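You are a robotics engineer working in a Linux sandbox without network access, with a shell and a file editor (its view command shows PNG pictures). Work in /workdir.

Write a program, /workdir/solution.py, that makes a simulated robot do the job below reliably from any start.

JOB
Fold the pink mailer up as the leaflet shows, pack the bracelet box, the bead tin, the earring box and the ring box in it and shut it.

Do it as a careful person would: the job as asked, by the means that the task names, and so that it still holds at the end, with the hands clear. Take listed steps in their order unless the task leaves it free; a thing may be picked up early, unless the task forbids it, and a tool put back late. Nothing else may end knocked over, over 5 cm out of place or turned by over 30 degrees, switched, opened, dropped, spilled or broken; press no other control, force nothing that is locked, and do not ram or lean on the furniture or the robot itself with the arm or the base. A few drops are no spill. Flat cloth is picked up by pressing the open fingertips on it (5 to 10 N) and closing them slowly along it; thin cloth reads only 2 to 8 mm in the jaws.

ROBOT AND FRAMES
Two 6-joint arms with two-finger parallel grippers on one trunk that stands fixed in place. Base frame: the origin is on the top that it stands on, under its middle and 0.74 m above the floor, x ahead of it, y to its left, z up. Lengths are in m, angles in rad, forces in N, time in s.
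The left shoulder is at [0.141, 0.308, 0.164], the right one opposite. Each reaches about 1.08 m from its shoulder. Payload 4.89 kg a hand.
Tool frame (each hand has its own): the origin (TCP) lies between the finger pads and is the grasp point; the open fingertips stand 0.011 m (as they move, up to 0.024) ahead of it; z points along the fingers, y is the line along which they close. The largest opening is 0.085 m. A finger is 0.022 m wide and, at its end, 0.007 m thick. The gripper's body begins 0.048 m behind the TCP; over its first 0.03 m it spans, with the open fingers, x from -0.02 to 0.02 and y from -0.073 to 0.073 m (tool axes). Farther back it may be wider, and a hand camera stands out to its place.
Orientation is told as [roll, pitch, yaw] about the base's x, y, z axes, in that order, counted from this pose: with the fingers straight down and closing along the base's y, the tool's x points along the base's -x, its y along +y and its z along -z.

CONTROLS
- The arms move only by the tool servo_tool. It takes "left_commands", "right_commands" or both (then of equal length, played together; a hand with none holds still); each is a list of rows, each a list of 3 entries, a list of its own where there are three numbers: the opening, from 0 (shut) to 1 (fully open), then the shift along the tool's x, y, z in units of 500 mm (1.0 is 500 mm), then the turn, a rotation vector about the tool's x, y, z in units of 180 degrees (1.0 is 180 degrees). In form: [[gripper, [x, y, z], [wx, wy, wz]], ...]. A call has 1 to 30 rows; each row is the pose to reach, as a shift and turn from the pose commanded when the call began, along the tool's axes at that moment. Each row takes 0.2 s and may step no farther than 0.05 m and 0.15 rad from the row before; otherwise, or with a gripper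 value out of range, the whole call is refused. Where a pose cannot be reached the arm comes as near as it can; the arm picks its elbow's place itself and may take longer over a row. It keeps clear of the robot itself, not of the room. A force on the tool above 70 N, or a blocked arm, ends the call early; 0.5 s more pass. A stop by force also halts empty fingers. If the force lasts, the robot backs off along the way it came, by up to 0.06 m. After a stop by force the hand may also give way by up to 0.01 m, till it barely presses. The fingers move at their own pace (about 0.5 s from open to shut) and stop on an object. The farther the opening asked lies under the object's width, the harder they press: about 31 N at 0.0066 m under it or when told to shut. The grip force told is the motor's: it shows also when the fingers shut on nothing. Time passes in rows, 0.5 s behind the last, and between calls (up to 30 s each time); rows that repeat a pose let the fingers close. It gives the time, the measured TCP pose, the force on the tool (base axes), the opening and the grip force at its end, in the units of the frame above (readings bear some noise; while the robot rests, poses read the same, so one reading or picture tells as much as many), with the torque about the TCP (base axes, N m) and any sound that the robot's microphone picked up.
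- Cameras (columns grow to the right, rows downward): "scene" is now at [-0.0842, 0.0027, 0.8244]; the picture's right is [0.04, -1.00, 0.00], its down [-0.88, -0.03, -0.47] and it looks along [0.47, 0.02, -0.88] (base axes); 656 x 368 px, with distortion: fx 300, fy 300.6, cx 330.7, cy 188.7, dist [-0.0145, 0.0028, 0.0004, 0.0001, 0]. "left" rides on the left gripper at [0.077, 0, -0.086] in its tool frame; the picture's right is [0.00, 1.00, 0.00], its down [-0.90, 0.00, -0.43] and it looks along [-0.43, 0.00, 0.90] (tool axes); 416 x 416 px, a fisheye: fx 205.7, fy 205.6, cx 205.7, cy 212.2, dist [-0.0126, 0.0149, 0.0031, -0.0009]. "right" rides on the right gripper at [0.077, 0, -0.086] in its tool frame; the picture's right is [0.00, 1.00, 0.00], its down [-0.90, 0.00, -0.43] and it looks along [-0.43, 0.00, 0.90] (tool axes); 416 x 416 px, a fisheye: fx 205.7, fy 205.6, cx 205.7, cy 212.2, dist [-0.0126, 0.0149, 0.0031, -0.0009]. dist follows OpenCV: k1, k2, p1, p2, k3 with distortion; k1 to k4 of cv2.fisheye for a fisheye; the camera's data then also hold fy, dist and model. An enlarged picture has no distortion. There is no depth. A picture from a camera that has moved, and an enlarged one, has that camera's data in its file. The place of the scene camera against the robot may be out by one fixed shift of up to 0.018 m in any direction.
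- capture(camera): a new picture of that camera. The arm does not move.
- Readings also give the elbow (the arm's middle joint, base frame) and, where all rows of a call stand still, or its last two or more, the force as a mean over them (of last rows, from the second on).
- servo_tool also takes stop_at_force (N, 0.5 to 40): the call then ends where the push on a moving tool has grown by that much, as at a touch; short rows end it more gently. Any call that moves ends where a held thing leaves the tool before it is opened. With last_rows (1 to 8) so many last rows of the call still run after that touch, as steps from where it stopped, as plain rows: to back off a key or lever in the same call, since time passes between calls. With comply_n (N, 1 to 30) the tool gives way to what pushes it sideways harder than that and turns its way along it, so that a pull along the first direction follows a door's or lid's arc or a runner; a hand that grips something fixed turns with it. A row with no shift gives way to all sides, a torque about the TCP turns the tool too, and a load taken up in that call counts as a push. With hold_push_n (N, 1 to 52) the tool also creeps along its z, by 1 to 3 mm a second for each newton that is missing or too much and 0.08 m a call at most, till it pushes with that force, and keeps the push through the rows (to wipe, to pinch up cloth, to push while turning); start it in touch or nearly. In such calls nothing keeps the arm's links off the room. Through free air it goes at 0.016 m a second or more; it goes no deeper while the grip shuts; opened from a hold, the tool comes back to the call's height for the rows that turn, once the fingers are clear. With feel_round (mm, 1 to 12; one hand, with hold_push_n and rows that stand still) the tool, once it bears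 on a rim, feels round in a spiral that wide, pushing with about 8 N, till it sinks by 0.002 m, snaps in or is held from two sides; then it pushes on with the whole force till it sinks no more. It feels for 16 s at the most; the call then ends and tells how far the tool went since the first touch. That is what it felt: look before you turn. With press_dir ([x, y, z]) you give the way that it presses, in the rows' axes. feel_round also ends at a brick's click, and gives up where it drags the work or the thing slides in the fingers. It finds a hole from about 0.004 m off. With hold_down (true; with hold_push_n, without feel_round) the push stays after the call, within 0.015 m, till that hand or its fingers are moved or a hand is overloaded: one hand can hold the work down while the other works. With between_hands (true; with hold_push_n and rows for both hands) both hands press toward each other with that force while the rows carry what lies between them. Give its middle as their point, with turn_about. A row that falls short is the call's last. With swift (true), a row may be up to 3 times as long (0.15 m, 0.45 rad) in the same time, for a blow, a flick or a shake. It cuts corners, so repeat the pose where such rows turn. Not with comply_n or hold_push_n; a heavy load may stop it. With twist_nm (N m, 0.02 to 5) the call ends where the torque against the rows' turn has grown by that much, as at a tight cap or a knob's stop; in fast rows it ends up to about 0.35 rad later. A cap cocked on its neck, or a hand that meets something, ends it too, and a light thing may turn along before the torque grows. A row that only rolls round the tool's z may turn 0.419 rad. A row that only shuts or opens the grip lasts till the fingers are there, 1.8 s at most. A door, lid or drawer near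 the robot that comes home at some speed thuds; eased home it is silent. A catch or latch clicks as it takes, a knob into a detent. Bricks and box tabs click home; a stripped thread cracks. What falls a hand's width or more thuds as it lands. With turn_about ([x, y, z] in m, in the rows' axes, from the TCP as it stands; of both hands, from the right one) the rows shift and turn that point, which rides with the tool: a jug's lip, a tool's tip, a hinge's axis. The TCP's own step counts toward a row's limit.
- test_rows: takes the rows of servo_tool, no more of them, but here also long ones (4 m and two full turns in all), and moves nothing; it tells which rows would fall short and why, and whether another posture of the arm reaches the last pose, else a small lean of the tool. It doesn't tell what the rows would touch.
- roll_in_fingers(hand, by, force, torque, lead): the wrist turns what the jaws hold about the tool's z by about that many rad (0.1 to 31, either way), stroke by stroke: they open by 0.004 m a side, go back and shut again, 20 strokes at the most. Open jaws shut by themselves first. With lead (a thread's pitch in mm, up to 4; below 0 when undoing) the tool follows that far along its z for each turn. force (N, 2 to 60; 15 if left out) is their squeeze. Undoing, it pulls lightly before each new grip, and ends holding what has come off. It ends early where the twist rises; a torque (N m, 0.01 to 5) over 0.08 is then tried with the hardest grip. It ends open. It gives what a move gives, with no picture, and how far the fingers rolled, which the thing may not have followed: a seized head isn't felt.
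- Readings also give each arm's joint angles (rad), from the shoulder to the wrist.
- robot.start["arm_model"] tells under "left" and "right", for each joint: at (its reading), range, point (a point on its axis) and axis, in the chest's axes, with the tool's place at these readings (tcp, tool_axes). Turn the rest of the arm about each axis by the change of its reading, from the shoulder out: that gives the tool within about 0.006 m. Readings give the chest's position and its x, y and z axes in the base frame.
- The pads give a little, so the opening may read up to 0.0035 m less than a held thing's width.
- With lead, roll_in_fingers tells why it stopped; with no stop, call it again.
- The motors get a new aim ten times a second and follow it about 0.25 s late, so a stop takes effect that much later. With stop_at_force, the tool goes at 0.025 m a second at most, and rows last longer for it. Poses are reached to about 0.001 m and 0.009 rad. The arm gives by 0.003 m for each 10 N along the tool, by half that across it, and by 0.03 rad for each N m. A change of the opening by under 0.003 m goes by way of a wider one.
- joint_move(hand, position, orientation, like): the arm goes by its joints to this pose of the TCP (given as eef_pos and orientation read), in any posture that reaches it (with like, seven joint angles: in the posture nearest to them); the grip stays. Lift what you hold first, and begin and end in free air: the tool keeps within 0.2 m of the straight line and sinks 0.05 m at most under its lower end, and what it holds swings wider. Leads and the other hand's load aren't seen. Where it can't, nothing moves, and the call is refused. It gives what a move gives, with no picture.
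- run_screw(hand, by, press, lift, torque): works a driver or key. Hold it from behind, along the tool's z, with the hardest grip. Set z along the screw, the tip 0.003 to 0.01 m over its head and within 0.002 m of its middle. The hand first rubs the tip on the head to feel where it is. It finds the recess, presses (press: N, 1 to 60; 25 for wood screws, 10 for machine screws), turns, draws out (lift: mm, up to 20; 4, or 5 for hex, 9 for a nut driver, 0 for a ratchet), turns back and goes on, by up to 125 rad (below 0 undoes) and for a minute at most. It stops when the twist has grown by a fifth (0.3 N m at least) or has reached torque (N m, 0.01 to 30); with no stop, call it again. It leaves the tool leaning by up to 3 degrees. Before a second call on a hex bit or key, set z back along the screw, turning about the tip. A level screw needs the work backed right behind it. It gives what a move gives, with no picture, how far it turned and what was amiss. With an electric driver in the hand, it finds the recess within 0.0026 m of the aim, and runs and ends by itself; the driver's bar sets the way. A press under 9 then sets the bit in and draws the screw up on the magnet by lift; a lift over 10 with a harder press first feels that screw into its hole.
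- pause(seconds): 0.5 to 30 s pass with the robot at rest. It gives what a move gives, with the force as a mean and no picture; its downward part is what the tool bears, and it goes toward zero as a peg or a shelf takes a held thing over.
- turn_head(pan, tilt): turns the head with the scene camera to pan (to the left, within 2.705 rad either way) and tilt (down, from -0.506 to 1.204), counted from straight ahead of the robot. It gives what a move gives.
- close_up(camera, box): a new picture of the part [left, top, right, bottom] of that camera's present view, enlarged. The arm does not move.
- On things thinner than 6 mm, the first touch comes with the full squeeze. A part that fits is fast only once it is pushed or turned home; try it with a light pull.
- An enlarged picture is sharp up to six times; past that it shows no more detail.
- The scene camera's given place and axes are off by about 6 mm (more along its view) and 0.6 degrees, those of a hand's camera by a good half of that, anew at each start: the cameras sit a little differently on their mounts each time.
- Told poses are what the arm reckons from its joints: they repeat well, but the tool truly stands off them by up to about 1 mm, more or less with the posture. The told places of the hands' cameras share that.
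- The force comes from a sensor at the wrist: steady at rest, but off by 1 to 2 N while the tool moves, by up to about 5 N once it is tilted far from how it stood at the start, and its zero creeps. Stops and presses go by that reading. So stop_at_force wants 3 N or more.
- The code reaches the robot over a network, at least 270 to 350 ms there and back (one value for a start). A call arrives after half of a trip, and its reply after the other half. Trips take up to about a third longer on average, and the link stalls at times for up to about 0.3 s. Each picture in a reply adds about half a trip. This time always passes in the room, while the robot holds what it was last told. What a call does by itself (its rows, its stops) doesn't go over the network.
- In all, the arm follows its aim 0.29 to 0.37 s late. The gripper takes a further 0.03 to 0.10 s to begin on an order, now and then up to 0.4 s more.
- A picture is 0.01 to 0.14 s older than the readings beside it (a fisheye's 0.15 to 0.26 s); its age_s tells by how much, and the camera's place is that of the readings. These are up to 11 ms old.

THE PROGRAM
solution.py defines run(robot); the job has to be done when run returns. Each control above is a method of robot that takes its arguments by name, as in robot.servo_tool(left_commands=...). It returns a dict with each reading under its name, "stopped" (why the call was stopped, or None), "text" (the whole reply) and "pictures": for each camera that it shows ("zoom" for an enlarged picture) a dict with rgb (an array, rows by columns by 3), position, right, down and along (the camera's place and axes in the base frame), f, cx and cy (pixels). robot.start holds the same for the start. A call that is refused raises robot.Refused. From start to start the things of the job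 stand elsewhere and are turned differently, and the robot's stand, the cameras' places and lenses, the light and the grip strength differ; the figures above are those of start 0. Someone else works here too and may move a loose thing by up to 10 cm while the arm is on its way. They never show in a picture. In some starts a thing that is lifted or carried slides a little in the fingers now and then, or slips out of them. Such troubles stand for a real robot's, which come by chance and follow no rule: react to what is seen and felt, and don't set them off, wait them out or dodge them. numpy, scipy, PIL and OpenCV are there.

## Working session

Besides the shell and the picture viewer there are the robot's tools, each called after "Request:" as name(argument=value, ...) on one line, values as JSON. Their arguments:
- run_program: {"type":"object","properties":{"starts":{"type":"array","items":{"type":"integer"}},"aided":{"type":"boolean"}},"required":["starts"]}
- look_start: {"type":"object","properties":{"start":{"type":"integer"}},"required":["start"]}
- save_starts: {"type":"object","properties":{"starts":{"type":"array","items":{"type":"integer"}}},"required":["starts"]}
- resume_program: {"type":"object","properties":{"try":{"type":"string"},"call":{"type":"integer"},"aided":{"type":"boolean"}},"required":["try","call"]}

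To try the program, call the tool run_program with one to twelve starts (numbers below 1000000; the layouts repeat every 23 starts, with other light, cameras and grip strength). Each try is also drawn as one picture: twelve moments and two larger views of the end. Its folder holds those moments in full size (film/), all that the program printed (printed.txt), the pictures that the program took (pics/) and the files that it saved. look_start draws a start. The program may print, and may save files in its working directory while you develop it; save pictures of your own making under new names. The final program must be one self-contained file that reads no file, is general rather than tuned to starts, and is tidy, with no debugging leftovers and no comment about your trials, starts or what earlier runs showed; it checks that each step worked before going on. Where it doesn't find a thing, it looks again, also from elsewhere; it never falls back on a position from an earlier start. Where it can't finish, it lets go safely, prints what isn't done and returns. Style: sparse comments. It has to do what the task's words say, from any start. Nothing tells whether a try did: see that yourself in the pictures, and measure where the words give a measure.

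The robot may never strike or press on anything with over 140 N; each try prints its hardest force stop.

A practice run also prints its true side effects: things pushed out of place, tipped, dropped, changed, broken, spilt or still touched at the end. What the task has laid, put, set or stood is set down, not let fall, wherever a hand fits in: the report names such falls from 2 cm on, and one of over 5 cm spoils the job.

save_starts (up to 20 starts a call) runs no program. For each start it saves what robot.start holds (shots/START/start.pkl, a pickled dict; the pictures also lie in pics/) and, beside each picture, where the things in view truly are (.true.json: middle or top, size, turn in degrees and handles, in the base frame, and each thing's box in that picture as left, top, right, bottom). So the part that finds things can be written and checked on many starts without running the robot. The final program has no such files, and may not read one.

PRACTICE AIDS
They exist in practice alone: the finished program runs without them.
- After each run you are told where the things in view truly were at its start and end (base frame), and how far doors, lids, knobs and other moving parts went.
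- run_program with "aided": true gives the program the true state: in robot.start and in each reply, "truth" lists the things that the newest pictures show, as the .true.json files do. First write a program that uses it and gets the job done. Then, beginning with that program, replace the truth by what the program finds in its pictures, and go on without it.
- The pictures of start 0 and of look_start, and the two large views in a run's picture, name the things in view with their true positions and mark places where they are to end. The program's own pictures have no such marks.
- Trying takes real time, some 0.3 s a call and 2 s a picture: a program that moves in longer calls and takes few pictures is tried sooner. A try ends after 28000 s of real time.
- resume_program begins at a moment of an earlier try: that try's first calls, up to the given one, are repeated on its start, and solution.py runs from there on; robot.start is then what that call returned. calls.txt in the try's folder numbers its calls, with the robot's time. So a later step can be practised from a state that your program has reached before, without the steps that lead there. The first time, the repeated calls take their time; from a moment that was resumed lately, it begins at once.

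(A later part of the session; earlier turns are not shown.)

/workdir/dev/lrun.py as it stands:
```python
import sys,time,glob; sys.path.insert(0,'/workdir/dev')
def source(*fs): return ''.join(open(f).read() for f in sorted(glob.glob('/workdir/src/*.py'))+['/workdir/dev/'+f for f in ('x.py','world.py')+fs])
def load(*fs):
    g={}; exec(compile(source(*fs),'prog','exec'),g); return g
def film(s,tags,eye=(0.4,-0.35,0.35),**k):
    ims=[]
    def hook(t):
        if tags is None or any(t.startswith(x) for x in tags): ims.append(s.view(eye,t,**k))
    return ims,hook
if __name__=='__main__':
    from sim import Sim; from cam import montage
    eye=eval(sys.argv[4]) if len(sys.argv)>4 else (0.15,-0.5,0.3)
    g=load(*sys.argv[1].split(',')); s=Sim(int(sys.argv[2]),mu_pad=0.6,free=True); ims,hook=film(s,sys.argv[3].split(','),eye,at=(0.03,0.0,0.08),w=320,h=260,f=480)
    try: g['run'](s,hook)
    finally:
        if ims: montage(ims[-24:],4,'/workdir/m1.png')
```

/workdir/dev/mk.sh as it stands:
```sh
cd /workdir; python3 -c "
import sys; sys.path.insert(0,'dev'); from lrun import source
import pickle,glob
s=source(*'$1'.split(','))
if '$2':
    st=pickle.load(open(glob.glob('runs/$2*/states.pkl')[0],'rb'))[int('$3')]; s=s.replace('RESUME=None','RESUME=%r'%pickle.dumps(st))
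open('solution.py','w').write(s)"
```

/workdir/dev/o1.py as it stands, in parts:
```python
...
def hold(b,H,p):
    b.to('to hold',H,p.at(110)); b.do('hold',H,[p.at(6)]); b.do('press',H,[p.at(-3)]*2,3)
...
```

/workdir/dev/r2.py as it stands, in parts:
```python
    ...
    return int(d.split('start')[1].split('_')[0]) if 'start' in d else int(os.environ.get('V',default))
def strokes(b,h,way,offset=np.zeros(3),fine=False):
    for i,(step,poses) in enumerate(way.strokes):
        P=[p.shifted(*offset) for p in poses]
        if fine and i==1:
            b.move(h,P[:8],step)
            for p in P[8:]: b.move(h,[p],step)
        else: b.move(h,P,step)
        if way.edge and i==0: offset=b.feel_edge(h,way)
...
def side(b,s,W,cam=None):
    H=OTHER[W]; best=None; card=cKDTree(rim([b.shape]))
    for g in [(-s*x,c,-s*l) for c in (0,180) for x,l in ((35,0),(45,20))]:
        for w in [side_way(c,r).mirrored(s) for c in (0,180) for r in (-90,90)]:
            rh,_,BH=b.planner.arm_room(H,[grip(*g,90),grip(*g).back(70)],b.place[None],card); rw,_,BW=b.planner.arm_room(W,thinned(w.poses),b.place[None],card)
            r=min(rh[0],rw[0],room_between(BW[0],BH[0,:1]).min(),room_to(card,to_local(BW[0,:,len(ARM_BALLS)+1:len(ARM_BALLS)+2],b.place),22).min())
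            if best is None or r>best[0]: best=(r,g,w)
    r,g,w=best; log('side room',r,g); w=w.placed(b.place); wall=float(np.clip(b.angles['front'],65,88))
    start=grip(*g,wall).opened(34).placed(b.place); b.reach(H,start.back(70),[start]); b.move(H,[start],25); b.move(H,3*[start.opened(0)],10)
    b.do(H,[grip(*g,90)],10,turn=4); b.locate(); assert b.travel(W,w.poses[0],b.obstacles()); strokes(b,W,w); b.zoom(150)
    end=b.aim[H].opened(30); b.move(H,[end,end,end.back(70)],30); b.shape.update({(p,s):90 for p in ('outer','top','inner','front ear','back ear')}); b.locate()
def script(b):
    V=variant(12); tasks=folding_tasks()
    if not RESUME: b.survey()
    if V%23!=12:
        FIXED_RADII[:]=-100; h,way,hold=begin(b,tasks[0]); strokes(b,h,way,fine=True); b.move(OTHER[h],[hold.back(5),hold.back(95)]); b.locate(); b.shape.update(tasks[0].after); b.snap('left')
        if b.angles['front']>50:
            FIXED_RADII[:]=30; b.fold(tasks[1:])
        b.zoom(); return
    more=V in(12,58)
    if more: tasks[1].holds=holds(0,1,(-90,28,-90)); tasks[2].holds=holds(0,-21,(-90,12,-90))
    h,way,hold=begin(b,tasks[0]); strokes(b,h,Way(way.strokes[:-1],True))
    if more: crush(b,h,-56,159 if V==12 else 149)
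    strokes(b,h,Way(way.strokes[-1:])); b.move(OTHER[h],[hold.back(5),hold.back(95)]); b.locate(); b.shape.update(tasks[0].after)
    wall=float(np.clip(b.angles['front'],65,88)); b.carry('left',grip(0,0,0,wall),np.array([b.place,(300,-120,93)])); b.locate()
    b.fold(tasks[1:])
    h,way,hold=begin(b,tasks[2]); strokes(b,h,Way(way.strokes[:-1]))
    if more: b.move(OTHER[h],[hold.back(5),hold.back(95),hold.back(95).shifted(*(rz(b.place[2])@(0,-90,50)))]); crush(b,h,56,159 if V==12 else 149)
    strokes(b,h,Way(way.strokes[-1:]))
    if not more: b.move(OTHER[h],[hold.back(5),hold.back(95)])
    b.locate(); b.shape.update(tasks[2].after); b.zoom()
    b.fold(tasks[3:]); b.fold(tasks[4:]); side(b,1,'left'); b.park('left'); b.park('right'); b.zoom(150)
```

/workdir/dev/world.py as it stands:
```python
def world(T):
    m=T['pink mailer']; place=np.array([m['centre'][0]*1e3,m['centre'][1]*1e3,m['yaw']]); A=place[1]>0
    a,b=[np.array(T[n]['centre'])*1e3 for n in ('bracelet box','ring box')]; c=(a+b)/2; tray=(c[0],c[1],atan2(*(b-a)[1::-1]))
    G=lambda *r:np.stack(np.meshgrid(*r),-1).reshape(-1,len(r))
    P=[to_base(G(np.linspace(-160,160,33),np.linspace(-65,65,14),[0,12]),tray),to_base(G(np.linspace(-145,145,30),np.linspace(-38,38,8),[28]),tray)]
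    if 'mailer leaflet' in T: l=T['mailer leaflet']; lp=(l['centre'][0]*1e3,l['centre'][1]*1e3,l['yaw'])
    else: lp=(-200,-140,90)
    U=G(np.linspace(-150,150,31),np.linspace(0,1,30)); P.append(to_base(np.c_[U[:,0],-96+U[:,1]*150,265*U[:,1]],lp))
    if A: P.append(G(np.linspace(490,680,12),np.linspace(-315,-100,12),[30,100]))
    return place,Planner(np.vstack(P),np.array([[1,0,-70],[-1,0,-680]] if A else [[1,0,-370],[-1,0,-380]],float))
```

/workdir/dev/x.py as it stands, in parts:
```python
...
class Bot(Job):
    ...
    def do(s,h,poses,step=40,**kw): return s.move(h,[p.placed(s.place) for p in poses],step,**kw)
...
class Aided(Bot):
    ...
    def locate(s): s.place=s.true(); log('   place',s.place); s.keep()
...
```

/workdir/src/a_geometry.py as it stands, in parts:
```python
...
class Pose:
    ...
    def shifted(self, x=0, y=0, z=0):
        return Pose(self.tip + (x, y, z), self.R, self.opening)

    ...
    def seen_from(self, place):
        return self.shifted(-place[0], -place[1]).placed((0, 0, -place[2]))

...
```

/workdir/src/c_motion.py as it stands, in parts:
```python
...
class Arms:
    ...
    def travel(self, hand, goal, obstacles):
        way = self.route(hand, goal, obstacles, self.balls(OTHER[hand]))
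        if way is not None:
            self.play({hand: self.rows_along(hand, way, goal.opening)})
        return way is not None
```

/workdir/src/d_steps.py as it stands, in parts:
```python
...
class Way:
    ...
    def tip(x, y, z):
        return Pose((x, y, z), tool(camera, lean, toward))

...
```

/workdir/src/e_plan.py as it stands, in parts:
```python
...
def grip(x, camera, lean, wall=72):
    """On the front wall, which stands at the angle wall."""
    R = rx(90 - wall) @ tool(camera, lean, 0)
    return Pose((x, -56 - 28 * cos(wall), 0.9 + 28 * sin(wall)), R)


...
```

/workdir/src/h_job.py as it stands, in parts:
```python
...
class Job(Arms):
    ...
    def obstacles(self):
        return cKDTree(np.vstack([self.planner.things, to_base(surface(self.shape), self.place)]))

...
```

```bash
cd /workdir && python3 - <<'E'
s=open('dev/r2.py').read()
s=s.replace("def strokes(b,h,way,offset=np.zeros(3),fine=False):","def strokes(b,h,way,offset=np.zeros(3),fine=False,between={}):").replace("        P=[p.shifted(*offset) for p in poses]\n","        P=[p.shifted(*offset) for p in poses]\n        if i in between: between[i]()\n")
s=s.replace("b.do(H,[grip(*g,90)],10,turn=4); b.locate(); assert b.travel(W,w.poses[0],b.obstacles()); strokes(b,W,w);","b.do(H,[grip(*g,70)],10,turn=4); b.locate(); assert b.travel(W,w.poses[0],b.obstacles()); strokes(b,W,w,between={4:lambda:b.do(H,[grip(*g,90)],10,turn=4)});")
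s=s.replace("159 if V==12 else 149","(152 if V==12 else 146)+(4 if hold.seen_from(b.place).tip[1]<0 else 0)")
open('dev/r2.py','w').write(s)
E
(V=35 dev/py dev/lrun.py r2.py 12 none; cp log.txt /tmp/l35.txt); V=12 dev/py dev/lrun.py r2.py 12 none; cut -c1-150 log.txt | grep -v -e feel_edge -e travel -e hold_down | tail -n 24;  cut -c1-150 /tmp/l35.txt | grep -v -e feel_edge -e travel -e hold_down | tail -20; dev/mk.sh r2.py
```

```text
    > touch left heel/right front ear, left inner/right front ear, left outer/right front ear
75 perform t138/20 [-0 -0 1 0]  | r[-49.6   0.   94.6] F[0. 0. 0.] w0
   place [ 311.2 -120.    93.3]
side room 39.583146535637226 (-45, 180, -20)
77 side t140/21 [0 0 1 0]  | r[-45.  -60.1  28.6] F[0. 0. 0.] w34
78 side t142/21 [0 -0 1 0]  | r[-45.  -60.2  28.6] F[0.4 0.8 0.2] w1
79 do t144/21 [1 -0 1 0] fw=70 | r[-45.  -65.6  27.1] F[-0.3 -0.8 -0.5] w1
   place [ 311.3 -119.4   93.3]
81 strokes t147/21 [0 -0 1 0]  | l[213.7   0.7   5. ] F[-0.  0.  0.] w51
90 strokes t160/23 [-1 -0 2 -0] riw=7 row=15 rwt=8 | l[208.5  -0.4  33.8] F[ 1.   0.4 -0.1] w51
91 strokes t162/24 [0 -0 2 -0]1 row=41 | l[170.6  -0.4  73.2] F[ 0.5  0.2 -0.1] w51
92 strokes t166/24 [0 -0 2 -0]1 bw=78 rbe=86 rfe=85 row=78 | l[129.2   0.2  94.4] F[0.8 0.  0.1] w51
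    > touch left back/right inner wall
93 do t168/25 [1 -0 1 0] fw=90 rfe=89 | r[-45.1 -56.1  28.8] F[-0.5  0.5  0.1] w1
    > touch left back/right inner wall
94 strokes t170/25 [0 -0 1 -0] bw=81 rbe=90 riw=24 row=91 rwt=55 | l[67.3  0.2 63.8] F[1.5 0.4 1.7] w42
    > touch left back/right inner wall
95 strokes t171/25 [-1 -1 1 -0] riw=42 rwt=73 | l[68.   0.4 46.1] F[3.6 0.5 1.3] w37
96 strokes t173/26 [-1 -1 1 -0] riw=60 rwt=85 | l[72.8  0.5 34.3] F[2.5 2.3 1.1] w26
97 strokes t175/26 [-2 -1 1 -0] riw=90 rwt=90 | l[81.8  0.3 30.9] F[2.1 1.  2.4] w6
    > click right
98 strokes t176/26 [-1 -0 1 0]  | l[ 81.2   0.1 100. ] F[0. 0. 0.] w25
100 side t178/26 [-1 0 1 0] fw=84 | r[-68.9 -56.   94.7] F[ 0. -0. -0.] w30
   place [ 311.3 -120.4   93.4]
72 side t138/21 [0 0 1 0]  | r[-45.  -64.9  27.5] F[ 0. -0.  0.] w34
73 side t140/22 [0 0 1 0]  | r[-44.9 -64.9  27.4] F[ 0.3 -0.3  0.2] w1
74 do t141/22 [0 -0 1 -0]  | r[-45.  -65.6  27.1] F[-0.3 -0.6 -0.2] w1
   place [ 301.5 -119.7   93.1]
77 strokes t149/23 [1 0 1 0]  | l[213.8   1.5   5. ] F[ 0. -0.  0.] w51
86 strokes t162/25 [-0 0 1 0] riw=7 row=16 rwt=7 | l[208.5   0.3  33.8] F[ 1.1  0.2 -0.2] w51
87 strokes t164/26 [0 -0 2 0]1 row=42 | l[170.6   0.2  73.2] F[ 0.6  0.1 -0.2] w51
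88 strokes t168/26 [0 -0 1 0] bw=65 rbe=84 rfe=85 row=78 | l[129.2   0.6  94.4] F[0.8 0.2 0.2] w51
    > touch left back/right inner wall
89 do t170/27 [1 -0 1 0] fw=90 rfe=89 | r[-45.1 -56.   28.9] F[-0.5  0.5  0.2] w1
    > touch left back/right inner wall
90 strokes t172/27 [0 -0 1 0] rbe=95 riw=29 row=91 rwt=51 | l[67.5  0.5 63.8] F[1.8 1.  1.9] w42
    > touch left back/right inner wall
91 strokes t174/27 [-0 -0 1 0] riw=63 rwt=54 | l[68.   0.6 46.1] F[3.1 1.4 2. ] w37
92 strokes t175/28 [-1 -1 1 -0] rbe=91 riw=98 rwt=49 | l[73.1  0.8 34.4] F[3.6 2.3 0.9] w26
93 strokes t177/28 [-3 -0 1 0] riw=90 row=88 rwt=91 | l[82.1  0.8 30.8] F[4.1 1.9 2.8] w6
    > click right
94 strokes t178/28 [-2 0 1 0] rwt=90 | l[ 81.3   0.4 100. ] F[0. 0. 0.] w25
96 side t180/28 [-2 0 1 0]  | r[-68.9 -56.   94.7] F[-0. -0.  0.] w30
   place [ 301.4 -121.8   93.2]
```

Request:
run_program(starts=[12,35,58,7,13], aided=true)

```text
start 12: the program ran to its end; ended at 139 s after 66 calls; force stops 1, the hardest at 70 N; side effects: order box is still touched; order box right front ear is still touched; order box right inner is still touched; picture: runs/021_start12/film.png
truly, at the start (base frame, m): pink mailer middle [0.247, -0.132, 0.001], turned 93.0 degrees; bracelet box middle [0.273, 0.222, 0.016], turned -104.0 degrees; pink mailer inside top [0.243, -0.133, 0.002], turned 93.0 degrees; bead tin middle [0.198, 0.238, 0.017], turned -107.0 degrees; earring box middle [0.12, 0.255, 0.017], turned -98.0 degrees; ring box middle [0.042, 0.273, 0.017], turned -106.0 degrees; pink mailer right front ear middle [0.327, -0.02, 0.001], turned to -0.0 degrees (shut 90.0, open 0.0); pink mailer front wall middle [0.334, -0.128, 0.001], turned to 0.0 degrees (shut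 90.0, open 0.0); pink mailer right outer wall middle [0.242, -0.016, 0.001], turned to -0.0 degrees (shut 90.0, open 0.0); pink mailer right wall top middle [0.24, 0.018, 0.001], turned to 0.0 degrees (shut 90.0, open 0.0); pink mailer left front ear middle [0.338, -0.236, 0.001], turned to -0.0 degrees (shut 90.0, open 0.0); pink mailer right inner wall middle [0.239, 0.051, 0.001], turned to 0.0 degrees (shut 90.0, open 0.0); pink mailer left outer wall middle [0.253, -0.249, 0.001], turned to -0.0 degrees (shut 90.0, open 0.0); pink mailer right back ear middle [0.157, -0.028, 0.001], turned to 0.0 degrees (shut 90.0, open 0.0); pink mailer back wall middle [0.16, -0.137, 0.001], turned to -0.0 degrees (shut 90.0, open 0.0); pink mailer left wall top middle [0.255, -0.283, 0.001], turned to 0.0 degrees (shut 90.0, open 0.0)
truly, at the end (base frame, m): pink mailer middle [0.353, -0.154, 0.013], turned 134.0 degrees; bracelet box middle [0.273, 0.222, 0.016], turned -104.0 degrees; pink mailer inside top [0.35, -0.157, 0.013], turned 134.0 degrees; bead tin middle [0.198, 0.238, 0.017], turned -107.0 degrees; earring box middle [0.12, 0.255, 0.017], turned -98.0 degrees; ring box middle [0.042, 0.273, 0.017], turned -106.0 degrees; pink mailer right front ear middle [0.332, -0.037, 0.059], turned to -51.1 degrees (shut 90.0, open 0.0); pink mailer back wall middle [0.294, -0.212, 0.014], turned to 37.2 degrees (shut 90.0, open 0.0); pink mailer right outer wall middle [0.276, -0.082, 0.037], turned to 51.3 degrees (shut 90.0, open 0.0); pink mailer right inner wall middle [0.246, -0.052, 0.039], turned to -81.0 degrees (shut 90.0, open 0.0); pink mailer right wall top middle [0.257, -0.071, 0.062], turned to -22.5 degrees (shut 90.0, open 0.0); pink mailer front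 wall middle [0.387, -0.121, 0.056], turned to 90.7 degrees (shut 90.0, open 0.0); pink mailer right back ear middle [0.219, -0.133, 0.013], turned to -1.4 degrees (shut 90.0, open 0.0); pink mailer lid middle [0.235, -0.269, 0.036], turned to -14.6 degrees (shut 90.0, open 0.0); pink mailer left back ear middle [0.369, -0.289, 0.011], turned to -4.6 degrees (shut 90.0, open 0.0); pink mailer right lid wing middle [0.163, -0.198, 0.036], turned to 0.3 degrees (shut 90.0, open 0.0)
truly, parts that move: pink mailer right front ear turns from 90 (shut) to 0 (open) degrees: -0 at the start, -51.5 to -0 on the way, -51.1 at the end; pink mailer front wall turns from 90 (shut) to 0 (open) degrees: 0 at the start, 0 to 153.2 on the way, 90.7 at the end; pink mailer right outer wall turns from 90 (shut) to 0 (open) degrees: -0 at the start, -0 to 56.6 on the way, 51.3 at the end; pink mailer right wall top turns from 90 (shut) to 0 (open) degrees: 0 at the start, -36.3 to 1.5 on the way, -22.5 at the end; pink mailer left front ear turns from 90 (shut) to 0 (open) degrees: -0 at the start, -36.9 to -0 on the way, -17.8 at the end; pink mailer right inner wall turns from 90 (shut) to 0 (open) degrees: 0 at the start, -87.6 to 1.3 on the way, -81 at the end; pink mailer left outer wall turns from 90 (shut) to 0 (open) degrees: -0 at the start, -0 to 1 on the way, 0.3 at the end; pink mailer right back ear turns from 90 (shut) to 0 (open) degrees: 0 at the start, -36.1 to 0.1 on the way, -1.4 at the end

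start 35: the program ran to its end; ended at 220 s after 106 calls; force stops 0; side effects: none; picture: runs/021_start35/film.png
truly, at the start (base frame, m): pink mailer middle [0.247, -0.132, 0.001], turned 93.0 degrees; bracelet box middle [0.273, 0.222, 0.016], turned -104.0 degrees; pink mailer inside top [0.243, -0.133, 0.002], turned 93.0 degrees; bead tin middle [0.198, 0.238, 0.017], turned -107.0 degrees; earring box middle [0.12, 0.255, 0.017], turned -98.0 degrees; ring box middle [0.042, 0.273, 0.017], turned -106.0 degrees; pink mailer right front ear middle [0.327, -0.02, 0.001], turned to -0.0 degrees (shut 90.0, open 0.0); pink mailer front wall middle [0.334, -0.128, 0.001], turned to 0.0 degrees (shut 90.0, open 0.0); pink mailer left front ear middle [0.338, -0.236, 0.001], turned to -0.0 degrees (shut 90.0, open 0.0); pink mailer right outer wall middle [0.242, -0.016, 0.001], turned to -0.0 degrees (shut 90.0, open 0.0); pink mailer right wall top middle [0.24, 0.018, 0.001], turned to 0.0 degrees (shut 90.0, open 0.0); pink mailer right inner wall middle [0.239, 0.051, 0.001], turned to 0.0 degrees (shut 90.0, open 0.0)
truly, at the end (base frame, m): pink mailer middle [0.302, -0.121, 0.001], turned 90.0 degrees; bracelet box middle [0.273, 0.222, 0.016], turned -104.0 degrees; pink mailer inside top [0.298, -0.121, 0.002], turned 90.0 degrees; bead tin middle [0.198, 0.238, 0.017], turned -107.0 degrees; earring box middle [0.12, 0.255, 0.017], turned -98.0 degrees; ring box middle [0.042, 0.273, 0.017], turned -106.0 degrees; pink mailer left front ear middle [0.369, -0.229, 0.029], turned to -0.2 degrees (shut 90.0, open 0.0); pink mailer front wall middle [0.369, -0.121, 0.03], turned to 69.9 degrees (shut 90.0, open 0.0);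 pink mailer left inner wall middle [0.304, -0.304, 0.001], turned to -0.0 degrees (shut 90.0, open 0.0); pink mailer left wall top middle [0.304, -0.272, 0.001], turned to -0.0 degrees (shut 90.0, open 0.0); pink mailer left lid wing middle [0.171, -0.223, 0.09], turned to 0.0 degrees (shut 90.0, open 0.0); pink mailer left outer wall middle [0.303, -0.238, 0.001], turned to 0.1 degrees (shut 90.0, open 0.0); pink mailer left back ear middle [0.231, -0.23, 0.025], turned to -1.2 degrees (shut 90.0, open 0.0); order tray middle [0.154, 0.248, 0.006], turned -102.0 degrees
truly, parts that move: pink mailer right front ear turns from 90 (shut) to 0 (open) degrees: -0 at the start, -0.2 to 157.6 on the way, 82.9 at the end; pink mailer front wall turns from 90 (shut) to 0 (open) degrees: 0 at the start, 0 to 137 on the way, 69.9 at the end; pink mailer left front ear turns from 90 (shut) to 0 (open) degrees: -0 at the start, -0.2 to -0 on the way, -0.2 at the end; pink mailer right outer wall turns from 90 (shut) to 0 (open) degrees: -0 at the start, -0 to 91.4 on the way, 51.1 at the end; pink mailer right wall top turns from 90 (shut) to 0 (open) degrees: 0 at the start, -0.7 to 38.9 on the way, 16.5 at the end; pink mailer right inner wall turns from 90 (shut) to 0 (open) degrees: 0 at the start, 0 to 106.4 on the way, 56.9 at the end; pink mailer back wall turns from 90 (shut) to 0 (open) degrees: -0 at the start, -0 to 138.2 on the way, 56.9 at the end; pink mailer right back ear turns from 90 (shut) to 0 (open) degrees: 0 at the start, -1.2 to 140.4 on the way, 71.7 at the end

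start 58: the program ran to its end; ended at 214 s after 101 calls; force stops 0; side effects: none; picture: runs/021_start58/film.png
truly, at the start (base frame, m): pink mailer middle [0.247, -0.132, 0.001], turned 93.0 degrees; bracelet box middle [0.273, 0.222, 0.016], turned -104.0 degrees; pink mailer inside top [0.243, -0.133, 0.002], turned 93.0 degrees; bead tin middle [0.198, 0.238, 0.017], turned -107.0 degrees; earring box middle [0.12, 0.255, 0.017], turned -98.0 degrees; ring box middle [0.042, 0.273, 0.017], turned -106.0 degrees; pink mailer right front ear middle [0.327, -0.02, 0.001], turned to -0.0 degrees (shut 90.0, open 0.0); pink mailer front wall middle [0.334, -0.128, 0.001], turned to 0.0 degrees (shut 90.0, open 0.0); pink mailer right outer wall middle [0.242, -0.016, 0.001], turned to -0.0 degrees (shut 90.0, open 0.0); pink mailer right wall top middle [0.24, 0.018, 0.001], turned to 0.0 degrees (shut 90.0, open 0.0); pink mailer right inner wall middle [0.239, 0.051, 0.001], turned to 0.0 degrees (shut 90.0, open 0.0); pink mailer left front ear middle [0.338, -0.236, 0.001], turned to -0.0 degrees (shut 90.0, open 0.0)
truly, at the end (base frame, m): pink mailer middle [0.303, -0.12, 0.001], turned 92.0 degrees; bracelet box middle [0.273, 0.222, 0.016], turned -104.0 degrees; pink mailer inside top [0.299, -0.12, 0.002], turned 92.0 degrees; bead tin middle [0.198, 0.238, 0.017], turned -107.0 degrees; earring box middle [0.12, 0.255, 0.017], turned -98.0 degrees; ring box middle [0.042, 0.273, 0.017], turned -106.0 degrees; pink mailer left front ear middle [0.371, -0.226, 0.03], turned to -8.3 degrees (shut 90.0, open 0.0); pink mailer left lid wing middle [0.199, -0.224, 0.105], turned to 0.0 degrees (shut 90.0, open 0.0);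 pink mailer front wall middle [0.364, -0.118, 0.031], turned to 81.2 degrees (shut 90.0, open 0.0); pink mailer left inner wall middle [0.309, -0.303, 0.001], turned to -0.0 degrees (shut 90.0, open 0.0); pink mailer tuck flap middle [0.145, -0.125, 0.169], turned to -1.3 degrees (shut 90.0, open 0.0); pink mailer left wall top middle [0.308, -0.27, 0.001], turned to 0.0 degrees (shut 90.0, open 0.0); pink mailer left outer wall middle [0.307, -0.237, 0.001], turned to 0.1 degrees (shut 90.0, open 0.0); pink mailer lid middle [0.196, -0.123, 0.104], turned to -21.1 degrees (shut 90.0, open 0.0); pink mailer left back ear middle [0.238, -0.23, 0.028], turned to -10.3 degrees (shut 90.0, open 0.0)
truly, parts that move: pink mailer right front ear turns from 90 (shut) to 0 (open) degrees: -0 at the start, -21.9 to 142.6 on the way, 80.1 at the end; pink mailer front wall turns from 90 (shut) to 0 (open) degrees: 0 at the start, 0 to 148.2 on the way, 81.2 at the end; pink mailer right outer wall turns from 90 (shut) to 0 (open) degrees: -0 at the start, -0.2 to 90.3 on the way, 50.2 at the end; pink mailer right wall top turns from 90 (shut) to 0 (open) degrees: 0 at the start, 0 to 55.1 on the way, 26.5 at the end; pink mailer right inner wall turns from 90 (shut) to 0 (open) degrees: 0 at the start, 0 to 116.2 on the way, 64.7 at the end; pink mailer left front ear turns from 90 (shut) to 0 (open) degrees: -0 at the start, -21.9 to -0 on the way, -8.3 at the end; pink mailer back wall turns from 90 (shut) to 0 (open) degrees: -0 at the start, -0 to 152.9 on the way, 73.2 at the end; pink mailer right back ear turns from 90 (shut) to 0 (open) degrees: 0 at the start, -25.5 to 143.5 on the way, 74.1 at the end

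start 7: the program ran to its end; ended at 47 s after 24 calls; force stops 1, the hardest at 70 N; side effects: none; picture: runs/021_start7/film.png
truly, at the start (base frame, m): pink mailer middle [0.043, 0.153, 0.001], turned -78.0 degrees; bracelet box middle [0.212, -0.079, 0.016], turned 18.0 degrees; pink mailer inside top [0.047, 0.154, 0.002], turned -78.0 degrees; bead tin middle [0.238, -0.151, 0.017], turned 15.0 degrees; earring box middle [0.265, -0.227, 0.017], turned 24.0 degrees; ring box middle [0.292, -0.302, 0.017], turned 16.0 degrees; mailer leaflet middle [0.459, 0.148, 0.133], turned -91.0 degrees; purple beaded t-shirt middle [0.584, -0.201, 0.034], its own corners (two of the hem, then the upper outer ends) [[0.505, -0.209, 0.001], [0.576, -0.197, 0.001], [0.633, -0.299, 0.001], [0.529, -0.125, 0.001]], the middle of its top edge [0.671, -0.225, 0.008], 20% lying open; pink mailer tuck flap middle [0.293, 0.205, 0.001], turned to -0.0 degrees (shut 90.0, open 0.0); pink mailer right lid wing middle [0.234, 0.09, 0.001], turned to 0.0 degrees (shut 90.0, open 0.0)
truly, at the end (base frame, m): pink mailer middle [0.079, 0.144, 0.002], turned -94.0 degrees; bracelet box middle [0.212, -0.079, 0.016], turned 18.0 degrees; pink mailer inside top [0.083, 0.144, 0.003], turned -94.0 degrees; bead tin middle [0.238, -0.151, 0.017], turned 15.0 degrees; earring box middle [0.265, -0.227, 0.017], turned 24.0 degrees; ring box middle [0.292, -0.302, 0.017], turned 16.0 degrees; pink mailer front wall middle [-0.007, 0.15, 0.007], turned to 8.3 degrees (shut 90.0, open 0.0); pink mailer back wall middle [0.166, 0.138, 0.002], turned to -0.0 degrees (shut 90.0, open 0.0); pink mailer left outer wall middle [0.087, 0.261, 0.002], turned to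 0.6 degrees (shut 90.0, open 0.0); pink mailer right front ear middle [-0.013, 0.042, 0.006], turned to -3.3 degrees (shut 90.0, open 0.0); pink mailer left back ear middle [0.171, 0.246, 0.002], turned to 1.3 degrees (shut 90.0, open 0.0); pink mailer left wall top middle [0.089, 0.294, 0.002], turned to 0.1 degrees (shut 90.0, open 0.0); pink mailer left front ear middle [0.001, 0.258, 0.007], turned to 0.3 degrees (shut 90.0, open 0.0); pink mailer right outer wall middle [0.071, 0.027, 0.003], turned to 0.1 degrees (shut 90.0, open 0.0); pink mailer right back ear middle [0.157, 0.031, 0.003], turned to 0.6 degrees (shut 90.0, open 0.0); pink mailer lid middle [0.252, 0.133, 0.001], turned to 0.4 degrees (shut 90.0, open 0.0)
truly, parts that move: pink mailer tuck flap turns from 90 (shut) to 0 (open) degrees: -0 at the start, -0 to -0 on the way, -0 at the end; pink mailer right lid wing turns from 90 (shut) to 0 (open) degrees: 0 at the start, 0 to 0 on the way, 0 at the end; pink mailer right back ear turns from 90 (shut) to 0 (open) degrees: 0 at the start, 0 to 0.6 on the way, 0.6 at the end; pink mailer lid turns from 90 (shut) to 0 (open) degrees: -0 at the start, -0 to 0.4 on the way, 0.4 at the end; pink mailer back wall turns from 90 (shut) to 0 (open) degrees: -0 at the start, -0 to 8.7 on the way, -0 at the end; pink mailer right inner wall turns from 90 (shut) to 0 (open) degrees: 0 at the start, 0 to 0 on the way, 0 at the end; pink mailer right outer wall turns from 90 (shut) to 0 (open) degrees: -0 at the start, -0 to 0.2 on the way, 0.1 at the end; pink mailer left back ear turns from 90 (shut) to 0 (open) degrees: 0 at the start, 0 to 1.3 on the way, 1.3 at the end

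start 13: the program ran to its end; ended at 83 s after 44 calls; force stops 0; side effects: none; picture: runs/021_start13/film.png
truly, at the start (base frame, m): pink mailer middle [0.044, 0.156, 0.001], turned -96.0 degrees; bracelet box middle [0.33, -0.282, 0.016], turned -95.0 degrees; pink mailer inside top [0.048, 0.156, 0.002], turned -96.0 degrees; bead tin middle [0.253, -0.278, 0.017], turned -98.0 degrees; earring box middle [0.173, -0.274, 0.017], turned -89.0 degrees; ring box middle [0.093, -0.27, 0.017], turned -97.0 degrees; mailer leaflet middle [0.479, 0.149, 0.133], turned -99.0 degrees; pink mailer right lid wing middle [0.208, 0.039, 0.001], turned to 0.0 degrees (shut 90.0, open 0.0); purple beaded t-shirt middle [0.584, -0.201, 0.034], its own corners (two of the hem, then the upper outer ends) [[0.505, -0.209, 0.001], [0.576, -0.197, 0.001], [0.633, -0.298, 0.001], [0.53, -0.125, 0.001]], the middle of its top edge [0.671, -0.225, 0.008], 20% lying open; pink mailer tuck flap middle [0.299, 0.131, 0.001], turned to -0.0 degrees (shut 90.0, open 0.0); pink mailer lid middle [0.216, 0.139, 0.001], turned to -0.0 degrees (shut 90.0, open 0.0); order tray middle [0.208, -0.276, 0.006], turned -93.0 degrees; pink mailer right back ear middle [0.119, 0.04, 0.001], turned to 0.0 degrees (shut 90.0, open 0.0); pink mailer back wall middle [0.131, 0.148, 0.001], turned to -0.0 degrees (shut 90.0, open 0.0); pink mailer left lid wing middle [0.227, 0.24, 0.001], turned to 0.0 degrees (shut 90.0, open 0.0)
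truly, at the end (base frame, m): pink mailer middle [0.053, 0.146, 0.004], turned -120.0 degrees; bracelet box middle [0.33, -0.282, 0.016], turned -95.0 degrees; pink mailer inside top [0.056, 0.144, 0.005], turned -120.0 degrees; bead tin middle [0.253, -0.278, 0.017], turned -98.0 degrees; earring box middle [0.173, -0.274, 0.017], turned -89.0 degrees; ring box middle [0.093, -0.27, 0.017], turned -97.0 degrees; pink mailer front wall middle [-0.005, 0.181, 0.033], turned to 68.5 degrees (shut 90.0, open 0.0); pink mailer right front ear middle [-0.063, 0.09, 0.033], turned to -11.7 degrees (shut 90.0, open 0.0); pink mailer tuck flap middle [0.222, 0.054, 0.149], turned to -6.9 degrees (shut 90.0, open 0.0); pink mailer left front ear middle [0.05, 0.274, 0.028], turned to -1.0 degrees (shut 90.0, open 0.0); pink mailer right outer wall middle [-0.006, 0.045, 0.008], turned to 0.1 degrees (shut 90.0, open 0.0); pink mailer back wall middle [0.12, 0.108, 0.027], turned to 47.4 degrees (shut 90.0, open 0.0); pink mailer right wall top middle [-0.023, 0.017, 0.009], turned to -0.1 degrees (shut 90.0, open 0.0); pink mailer lid middle [0.171, 0.081, 0.09], turned to 0.3 degrees (shut 90.0, open 0.0); pink mailer left outer wall middle [0.112, 0.247, 0.001], turned to 1.8 degrees (shut 90.0, open 0.0); pink mailer left lid wing middle [0.222, 0.168, 0.088], turned to 0.3 degrees (shut 90.0, open 0.0)
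truly, parts that move: pink mailer right lid wing turns from 90 (shut) to 0 (open) degrees: 0 at the start, 0 to 0 on the way, 0 at the end; pink mailer tuck flap turns from 90 (shut) to 0 (open) degrees: -0 at the start, -6.9 to 4.8 on the way, -6.9 at the end; pink mailer lid turns from 90 (shut) to 0 (open) degrees: -0 at the start, -0 to 13.6 on the way, 0.3 at the end; pink mailer right back ear turns from 90 (shut) to 0 (open) degrees: 0 at the start, -39.3 to 0.1 on the way, -17.5 at the end; pink mailer back wall turns from 90 (shut) to 0 (open) degrees: -0 at the start, -0 to 95 on the way, 47.4 at the end; pink mailer left lid wing turns from 90 (shut) to 0 (open) degrees: 0 at the start, 0 to 0.3 on the way, 0.3 at the end; pink mailer left back ear turns from 90 (shut) to 0 (open) degrees: 0 at the start, 0 to 0.4 on the way, 0.4 at the end; pink mailer right outer wall turns from 90 (shut) to 0 (open) degrees: -0 at the start, -0 to 0.5 on the way, 0.1 at the end
```

```bash
cd /workdir; f(){ cut -c1-${2:-130} runs/021_start$1/log.txt | grep -v -e feel_edge -e ' travel' -e hold_down -e '  place' ; }; echo 7; f 7 | tail -n +3; echo 13; f 13 | tail -n +3; echo 12; f 12 | sed -n '5,14p;18,40p'
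```

```text
7
17 strokes t37/76 [-1 0 2 0]1 fw=4 | l[  -0.3 -129.2    3.8] F[ 0.8 -5.2 -0.2] w51
18 strokes t38/79 [-1 0 2 0]1  | l[  -0.5 -128.8    3.7] F[-0.5 -5.   0.3] w51
19 strokes t39/82 [-1 0 4 0]3 bw=3 fw=7 | l[  -0.1 -127.3    9.2] F[-2.5 -4.8 -0.4] w52
20 strokes t40/86 [-1 1 5 0]4 fw=12 | l[  -0.1 -124.2   16.1] F[-1.6 -8.1  0.7] w52
21 strokes t42/90 [-1 1 3 -1]2 fw=26 rfe=-8 | l[  -0.5 -118.7   23.9] F[-2.1 -7.3 -2.1] w51
22 strokes t43/93 [0 7 9 -2]8 bw=8 fw=18 rfe=-24 | l[  -1.  -111.3   33.7] F[ -4.5 -23.2  -7.9] w51
23 strokes t45/96 [1 8 9 -2]9 rfe=-25 | l[  -1.5 -110.2   35.2] F[ -5.5 -23.8  -8.4] w52
24 strokes t46/102 [16 33 2 -16] bw=-0 fw=8 rfe=-3 | l[ -1.  -93.   40.2] F[-1.5 -0.6  0.8] w51
    > stopped in row 5 (right hand): the force on the tool passed its limit at 70 N (the readings are from after the stop); the co
FAILED a move fell short: stopped in row 5 (right hand): the force on the tool passed its limit at 70 N (the readings are from aft
13
17 strokes t33/72 [-1 -0 1 0] fw=5 | l[  -0.4 -130.     3.3] F[ 0.3 -5.1  0. ] w51
18 strokes t34/75 [-1 1 2 0]1  | l[  -0.4 -128.6    3.7] F[-1.2 -5.9  0. ] w52
19 strokes t35/78 [-1 1 4 0]3 bw=3 fw=8 | l[  -0.4 -127.6    8.9] F[-1.2 -5.  -0.6] w52
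20 strokes t36/80 [-1 1 4 0]3 fw=13 | l[  -0.5 -124.6   15.9] F[-2.1 -8.  -0.6] w52
21 strokes t38/83 [-1 1 2 0]1 bw=1 fw=31 | l[  -0.4 -117.2   24.4] F[-1.7 -4.4 -0.6] w52
22 strokes t39/86 [-1 1 2 0]1 fw=46 | l[   0.  -106.1   36.2] F[ 0.3 -3.2 -0.7] w51
23 strokes t40/90 [-1 1 2 0]1 fw=48 | l[   0.  -104.2   37. ] F[ 0.7 -3.  -1. ] w51
24 strokes t43/98 [-2 1 1 0] fw=138 rfe=-44 | l[  0.1 -30.7  28.7] F[ 0.4 -2.6  0.4] w51
25 strokes t45/103 [-2 1 1 0] fw=100 rfe=-23 | l[  0.1 -81.7  95.6] F[ 0.3 -0.1 -1.2] w51
26 script t47/109 [-3 2 2 0] fw=74 rfe=-19 | r[ 0.4 76.  92.2] F[-0.1  0.3 -0.6] w0
    > taken
33 perform t61/144 [1 1 1 0]  | r[ 16.9 283.2   5.5] F[-0.   0.4  0.5] w51
40 perform t72/169 [1 0 1 0] bw=5 l=8 rfe=-17 tf=3 | r[ 18.  287.8  36.9] F[ 0.7  4.  -0.2] w51
41 perform t75/177 [1 0 1 0] bw=35 l=14 | r[ 18.6 219.9 149.5] F[ 0.7  1.  -0.3] w51
42 perform t80/191 [13 2 1 -27] bw=95 fw=68 l=4 rbe=-39 rfe=-10 tf=-7 | r[ 18.2 111.3 247.4] F[-0.   0.1 -0.3] w51
    > the left forearm leant on something, up to 30 N
43 perform t82/195 [12 8 4 -24]2 bw=47 low=2 l=0 rbe=-18 rfe=-12 | l[  0.2 -54.4  89. ] F[-0.   0.3 -1.1] w0
12
16 strokes t32/76 [0 0 1 0] bw=0 fw=138 | l[  0.8 -30.9  28.2] F[-0.4 -3.6  2.2] w51
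17 do t34/79 [0 0 1 0] fw=144 lfe=-12 rfe=-12 | l[  0.8 -27.9  24.1] F[ 1.9 -4.5  4.3] w52
18 do t35/83 [0 0 1 0] fw=148 lfe=-22 rfe=-22 | l[  0.7 -25.8  21.1] F[ 1.6 -4.4  7.7] w52
19 do t36/85 [0 0 1 0] fw=153 lfe=-37 rfe=-37 | l[  0.8 -23.8  17.7] F[ 1.4 -4.1  8.9] w52
20 do t38/88 [0 0 1 0] fw=139 lfe=-18 rfe=-18 | l[  1.  -30.8  27.5] F[-0.6 -1.3  0.5] w51
21 strokes t40/93 [0 0 1 0] fw=85 | l[  0.4 -81.2  95.3] F[ 0.1 -0.   0.2] w51
22 script t42/98 [0 0 1 0]  | r[-0.3 46.7 95.2] F[-0.  -0.2 -0.3] w0
25 carry t50/113 [0 0 1 0]  | l[  1.1 -57.6  28.6] F[0.3 0.1 0.3] w34
26 carry t53/119 [-1 0 1 0]  | l[  0.7 -57.5  28.5] F[0.6 0.9 0.8] w2
27 carry t55/125 [8 -54 1 0]  | l[  10.  -111.4   28.9] F[ 0.5  0.6 -0.1] w2
42 perform t85/193 [-0 -2 1 0] bw=35 l=14 tf=5 | r[-18.8 219.3 148.9] F[-0.5  0.9  0.5] w50
43 perform t90/207 [-0 -2 1 0] bw=39 | r[-19.  110.  246.9] F[-0.3 -0.6  0.9] w50
44 perform t92/212 [-0 -2 1 0] l=0 tf=1 | l[  1.  -43.3  89. ] F[-0.3  0.   0.5] w0
48 begin t98/222 [0 0 1 0]  | l[  0.6 -21.5   3.4] F[ 5.   0.1 14.2] w0
50 strokes t103/231 [0 0 1 0]  | r[ -0.7 254.8  57. ] F[ 0.2 -0.   2. ] w0
51 strokes t106/239 [-0 -3 1 -1] bw=49 | r[ -0.6 127.3  13.7] F[ 0.2 -0.5  3.2] w0
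    > the right forearm leant on something, up to 13 N
52 strokes t110/249 [-0 -3 1 -1] bw=140 lbe=-3 l=-52 rbe=-3 | r[-0.6 25.5 25.5] F[ 2.2  6.3 10.8] w0
53 script t112/255 [-0 -4 1 -1] bw=142 lbe=-5 l=-22 rbe=-5 tf=-1 | l[   0.9 -130.3  145. ] F[ 0.4 -0.  -0.1] w0
54 do t114/258 [-0 -4 1 -1] bw=146 lbe=-9 rbe=-9 | r[-0.9 21.8 22. ] F[-0.2  0.8 12.1] w0
55 do t115/261 [-0 -4 1 -1] bw=150 lbe=-18 rbe=-18 | r[-0.6 20.6 20.1] F[-1.1  2.9 16.8] w0
56 do t116/265 [-0 -4 1 -1] bw=153 lbe=-26 rbe=-26 | r[-0.7 19.4 18.5] F[-1.7  4.3 22.1] w0
57 do t118/270 [-0 -4 1 -1] bw=156 lbe=-36 rbe=-36 | r[-0.6 18.8 16.6] F[-2.3  4.2 23.1] w0
58 do t119/273 [-0 -5 1 -1] bw=143 lbe=-17 rbe=-17 | r[-0.9 23.7 23.5] F[ 0.9 -0.3  3.2] w0
59 strokes t123/280 [-0 -5 1 -1] bw=84 | r[ -1.3 249.5 184.9] F[-0.2 -0.5  0.6] w0
    > 3.43 times; it has an f, cx and cy of its own
65 perform t136/318 [-24 -66 21 12]21 bw=21 riw=-70 row=50 rwt=-36 | l[123.4 -99.   16.8] F[ 4.9 -7.3  3. ] w0
66 perform t139/328 [-35 -45 13 42]13 bw=37 fw=92 lbe=-5 l=-15 rfe=-52 riw=-88 row=57 rwt=-24 | l[ 84.5 -21.3  20.9] F[ 0.4  0.8 -
    > stopped in row 13 (right hand): the force on the tool passed its limit at 70 N (the readings are from after the stop); the c
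FAILED a move fell short: stopped in row 13 (right hand): the force on the tool passed its limit at 70 N (the readings are from af
```

```bash
cd /workdir && f(){ cut -c1-${2:-140} runs/021_start$1/log.txt | grep -v -e feel_edge -e ' travel' -e hold_down -e '  place' ; }; echo 35; f 35 | tail -n 15; echo 58; f 58 | sed -n '5,10p;20,28p'; f 58 | tail -n 15
```

```text
35
79 do t165/369 [0 1 1 0] fw=70 | r[-45.2 -65.5  27.4] F[-1.  -0.9 -1.4] w2
81 strokes t170/382 [-0 -1 1 0]  | l[214.5  -0.5   5.5] F[-0.2 -0.4  0.2] w52
91 strokes t185/422 [-1 0 1 0] riw=12 row=11 rwt=12 | l[209.   -1.   34.2] F[-0.4  0.1 -1. ] w52
92 strokes t187/430 [-1 0 1 0] rfe=63 row=38 | l[170.9  -0.9  74. ] F[-0.5 -0.1 -1.2] w52
93 strokes t192/443 [-1 0 1 0] rbe=83 rfe=85 riw=5 row=79 rwt=5 | l[129.7  -0.4  94.9] F[-1.8 -0.1 -0.7] w52
94 do t194/450 [-1 0 1 0] bw=53 fw=90 rfe=89 | r[-45.7 -56.2  29.1] F[-1.6 -0.7 -0.3] w2
95 strokes t197/461 [-2 1 1 0] bw=56 rbe=97 riw=38 row=90 rwt=39 | l[67.5 -0.7 65.2] F[0.2 0.6 2.2] w43
96 strokes t199/469 [-1 1 1 0] rbe=95 rfe=107 riw=85 rwt=7 | l[65.6 -0.8 59.7] F[ 0.8  6.  31.9] w40
97 strokes t201/474 [-1 1 1 0] bw=58 rfe=158 riw=91 | l[67.9 -0.9 60.6] F[ 4.9  9.  61.2] w31
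98 strokes t203/481 [-1 0 1 0] bw=59 rbe=90 rfe=90 riw=106 rwt=-1 | l[71.4 -1.4 58.4] F[-11.3  12.   63.8] w29
100 strokes t206/491 [0 1 1 0] rbe=72 rfe=87 riw=60 row=51 rwt=16 | l[82.2 -1.  94.5] F[-0.3 -0.1 -0.3] w25
    > stopped in row 4 (left hand): the held thing left the tool; the commanded pose is now the measured one
100 strokes t206/491 [0 1 1 0]  | l[82.2 -1.  94.5] F[-0.3 -0.1 -0.3] w25
102 side t208/503 [-2 3 1 -2] bw=57 fw=70 rfe=83 riw=58 | r[-68.8 -55.4  95.2] F[-0.8  0.2 -2.1] w30
    > 4.36 times; it has an f, cx and cy of its own
58
15 strokes t30/74 [0 0 1 0] bw=0 fw=138 | l[  0.4 -32.4  28.6] F[ 0.4 -4.2  0.1] w51
16 do t32/77 [0 0 1 0] fw=144 lfe=-11 rfe=-11 | l[  0.1 -29.1  25. ] F[ 2.3 -5.   2.5] w51
17 do t33/80 [0 0 1 0] fw=148 lfe=-22 rfe=-22 | l[  0. -27.  22.] F[ 2.6 -3.9  6. ] w52
18 do t34/85 [0 0 1 0] fw=139 lfe=-9 rfe=-9 | l[  0.5 -31.7  28. ] F[-0.  -0.5  0.3] w51
19 strokes t36/88 [0 0 1 0] fw=81 | l[ -0.1 -81.7  95.3] F[ 0.3 -0.3 -0.4] w51
20 script t38/92 [0 0 1 0]  | r[-0.4 47.3 95.5] F[ 0.5 -0.2 -0.2] w0
45 begin t90/209 [0 0 1 0]  | l[ -0.  -21.8   3.9] F[ 4.  -0.5 12.5] w0
47 strokes t95/218 [0 0 1 0]  | r[ -0.9 255.5  56.4] F[ 0.5 -0.7  2. ] w0
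48 strokes t98/226 [1 -3 1 -1] bw=49 | r[ -1.  127.7  13.6] F[ 2.  -2.3  2.3] w0
    > the right forearm leant on something, up to 10 N
49 strokes t102/235 [1 -3 1 -1] bw=139 lbe=-2 l=-50 rbe=-2 | r[-0.3 25.9 25.6] F[ 0.4  4.7 10.5] w0
50 script t104/242 [1 -4 1 -1] bw=142 lbe=-4 l=-22 rbe=-4 tf=-1 | l[   0.4 -130.7  144.8] F[ 0.5  0.5 -0.5] w0
51 do t106/245 [1 -4 1 -1] bw=146 lbe=-9 rbe=-9 | r[-0.3 22.1 22.1] F[ 0.8  1.7 11.9] w0
52 do t107/247 [1 -4 1 -1] bw=150 lbe=-17 rbe=-17 | r[-0.3 20.7 20.2] F[ 0.3  2.6 15.6] w0
53 do t109/251 [1 -4 1 -1] bw=153 lbe=-26 rbe=-26 | r[-0.4 19.5 18.4] F[ 0.5  2.5 20. ] w0
74 side t156/360 [0 0 1 0]  | r[-45.4 -62.1  28.3] F[ 1.1  0.7 -1.9] w34
75 side t158/365 [0 1 1 0]  | r[-45.3 -61.9  28.3] F[ 1.4  2.2 -2.4] w2
76 do t160/370 [0 1 1 0] fw=70 | r[-44.6 -65.1  27.4] F[ 0.7  2.  -2.1] w2
78 strokes t165/384 [-0 -1 1 0]  | l[214.4  -0.    5.1] F[-0.1  0.5  0.6] w51
87 strokes t179/418 [-1 0 1 0] riw=11 row=12 rwt=11 | l[208.8  -1.4  34.9] F[1.4 0.3 0. ] w51
88 strokes t181/426 [-1 0 1 0] rfe=64 row=38 | l[171.3  -0.8  73.8] F[ 1.3  0.6 -0.4] w51
89 strokes t186/440 [-1 0 1 0] rbe=86 rfe=85 riw=4 row=79 rwt=5 | l[130.3  -0.5  95.1] F[ 0.9 -0.  -0.1] w51
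90 do t188/447 [-1 1 1 0] fw=90 rfe=89 | r[-45.8 -55.2  28.9] F[ 2.   0.3 -0.3] w2
91 strokes t191/456 [0 1 1 0] bw=72 rbe=96 riw=23 row=90 rwt=55 | l[67.8 -0.7 64.5] F[ 0.4 -0.2  1.7] w42
92 strokes t193/466 [0 1 1 0] rbe=90 riw=81 rwt=36 | l[68.7 -0.4 46.7] F[0.9 0.6 0.8] w37
93 strokes t196/472 [-1 1 1 0] riw=108 rwt=25 | l[71.8 -0.6 43.4] F[ 1.2  3.5 20.3] w27
94 strokes t198/479 [1 1 1 0] riw=116 rwt=28 | l[76.8 -1.4 40.4] F[-9.9  1.4 20.5] w23
95 strokes t200/487 [0 1 1 0] rbe=74 rfe=87 riw=65 row=50 | l[ 82.5  -0.6 100.6] F[ 0.6  0.5 -0.3] w26
97 side t203/498 [0 1 1 0] fw=81 rfe=80 | r[-69.1 -55.2  95.1] F[ 2.2 -0.2 -1. ] w30
    > 4.36 times; it has an f, cx and cy of its own
```

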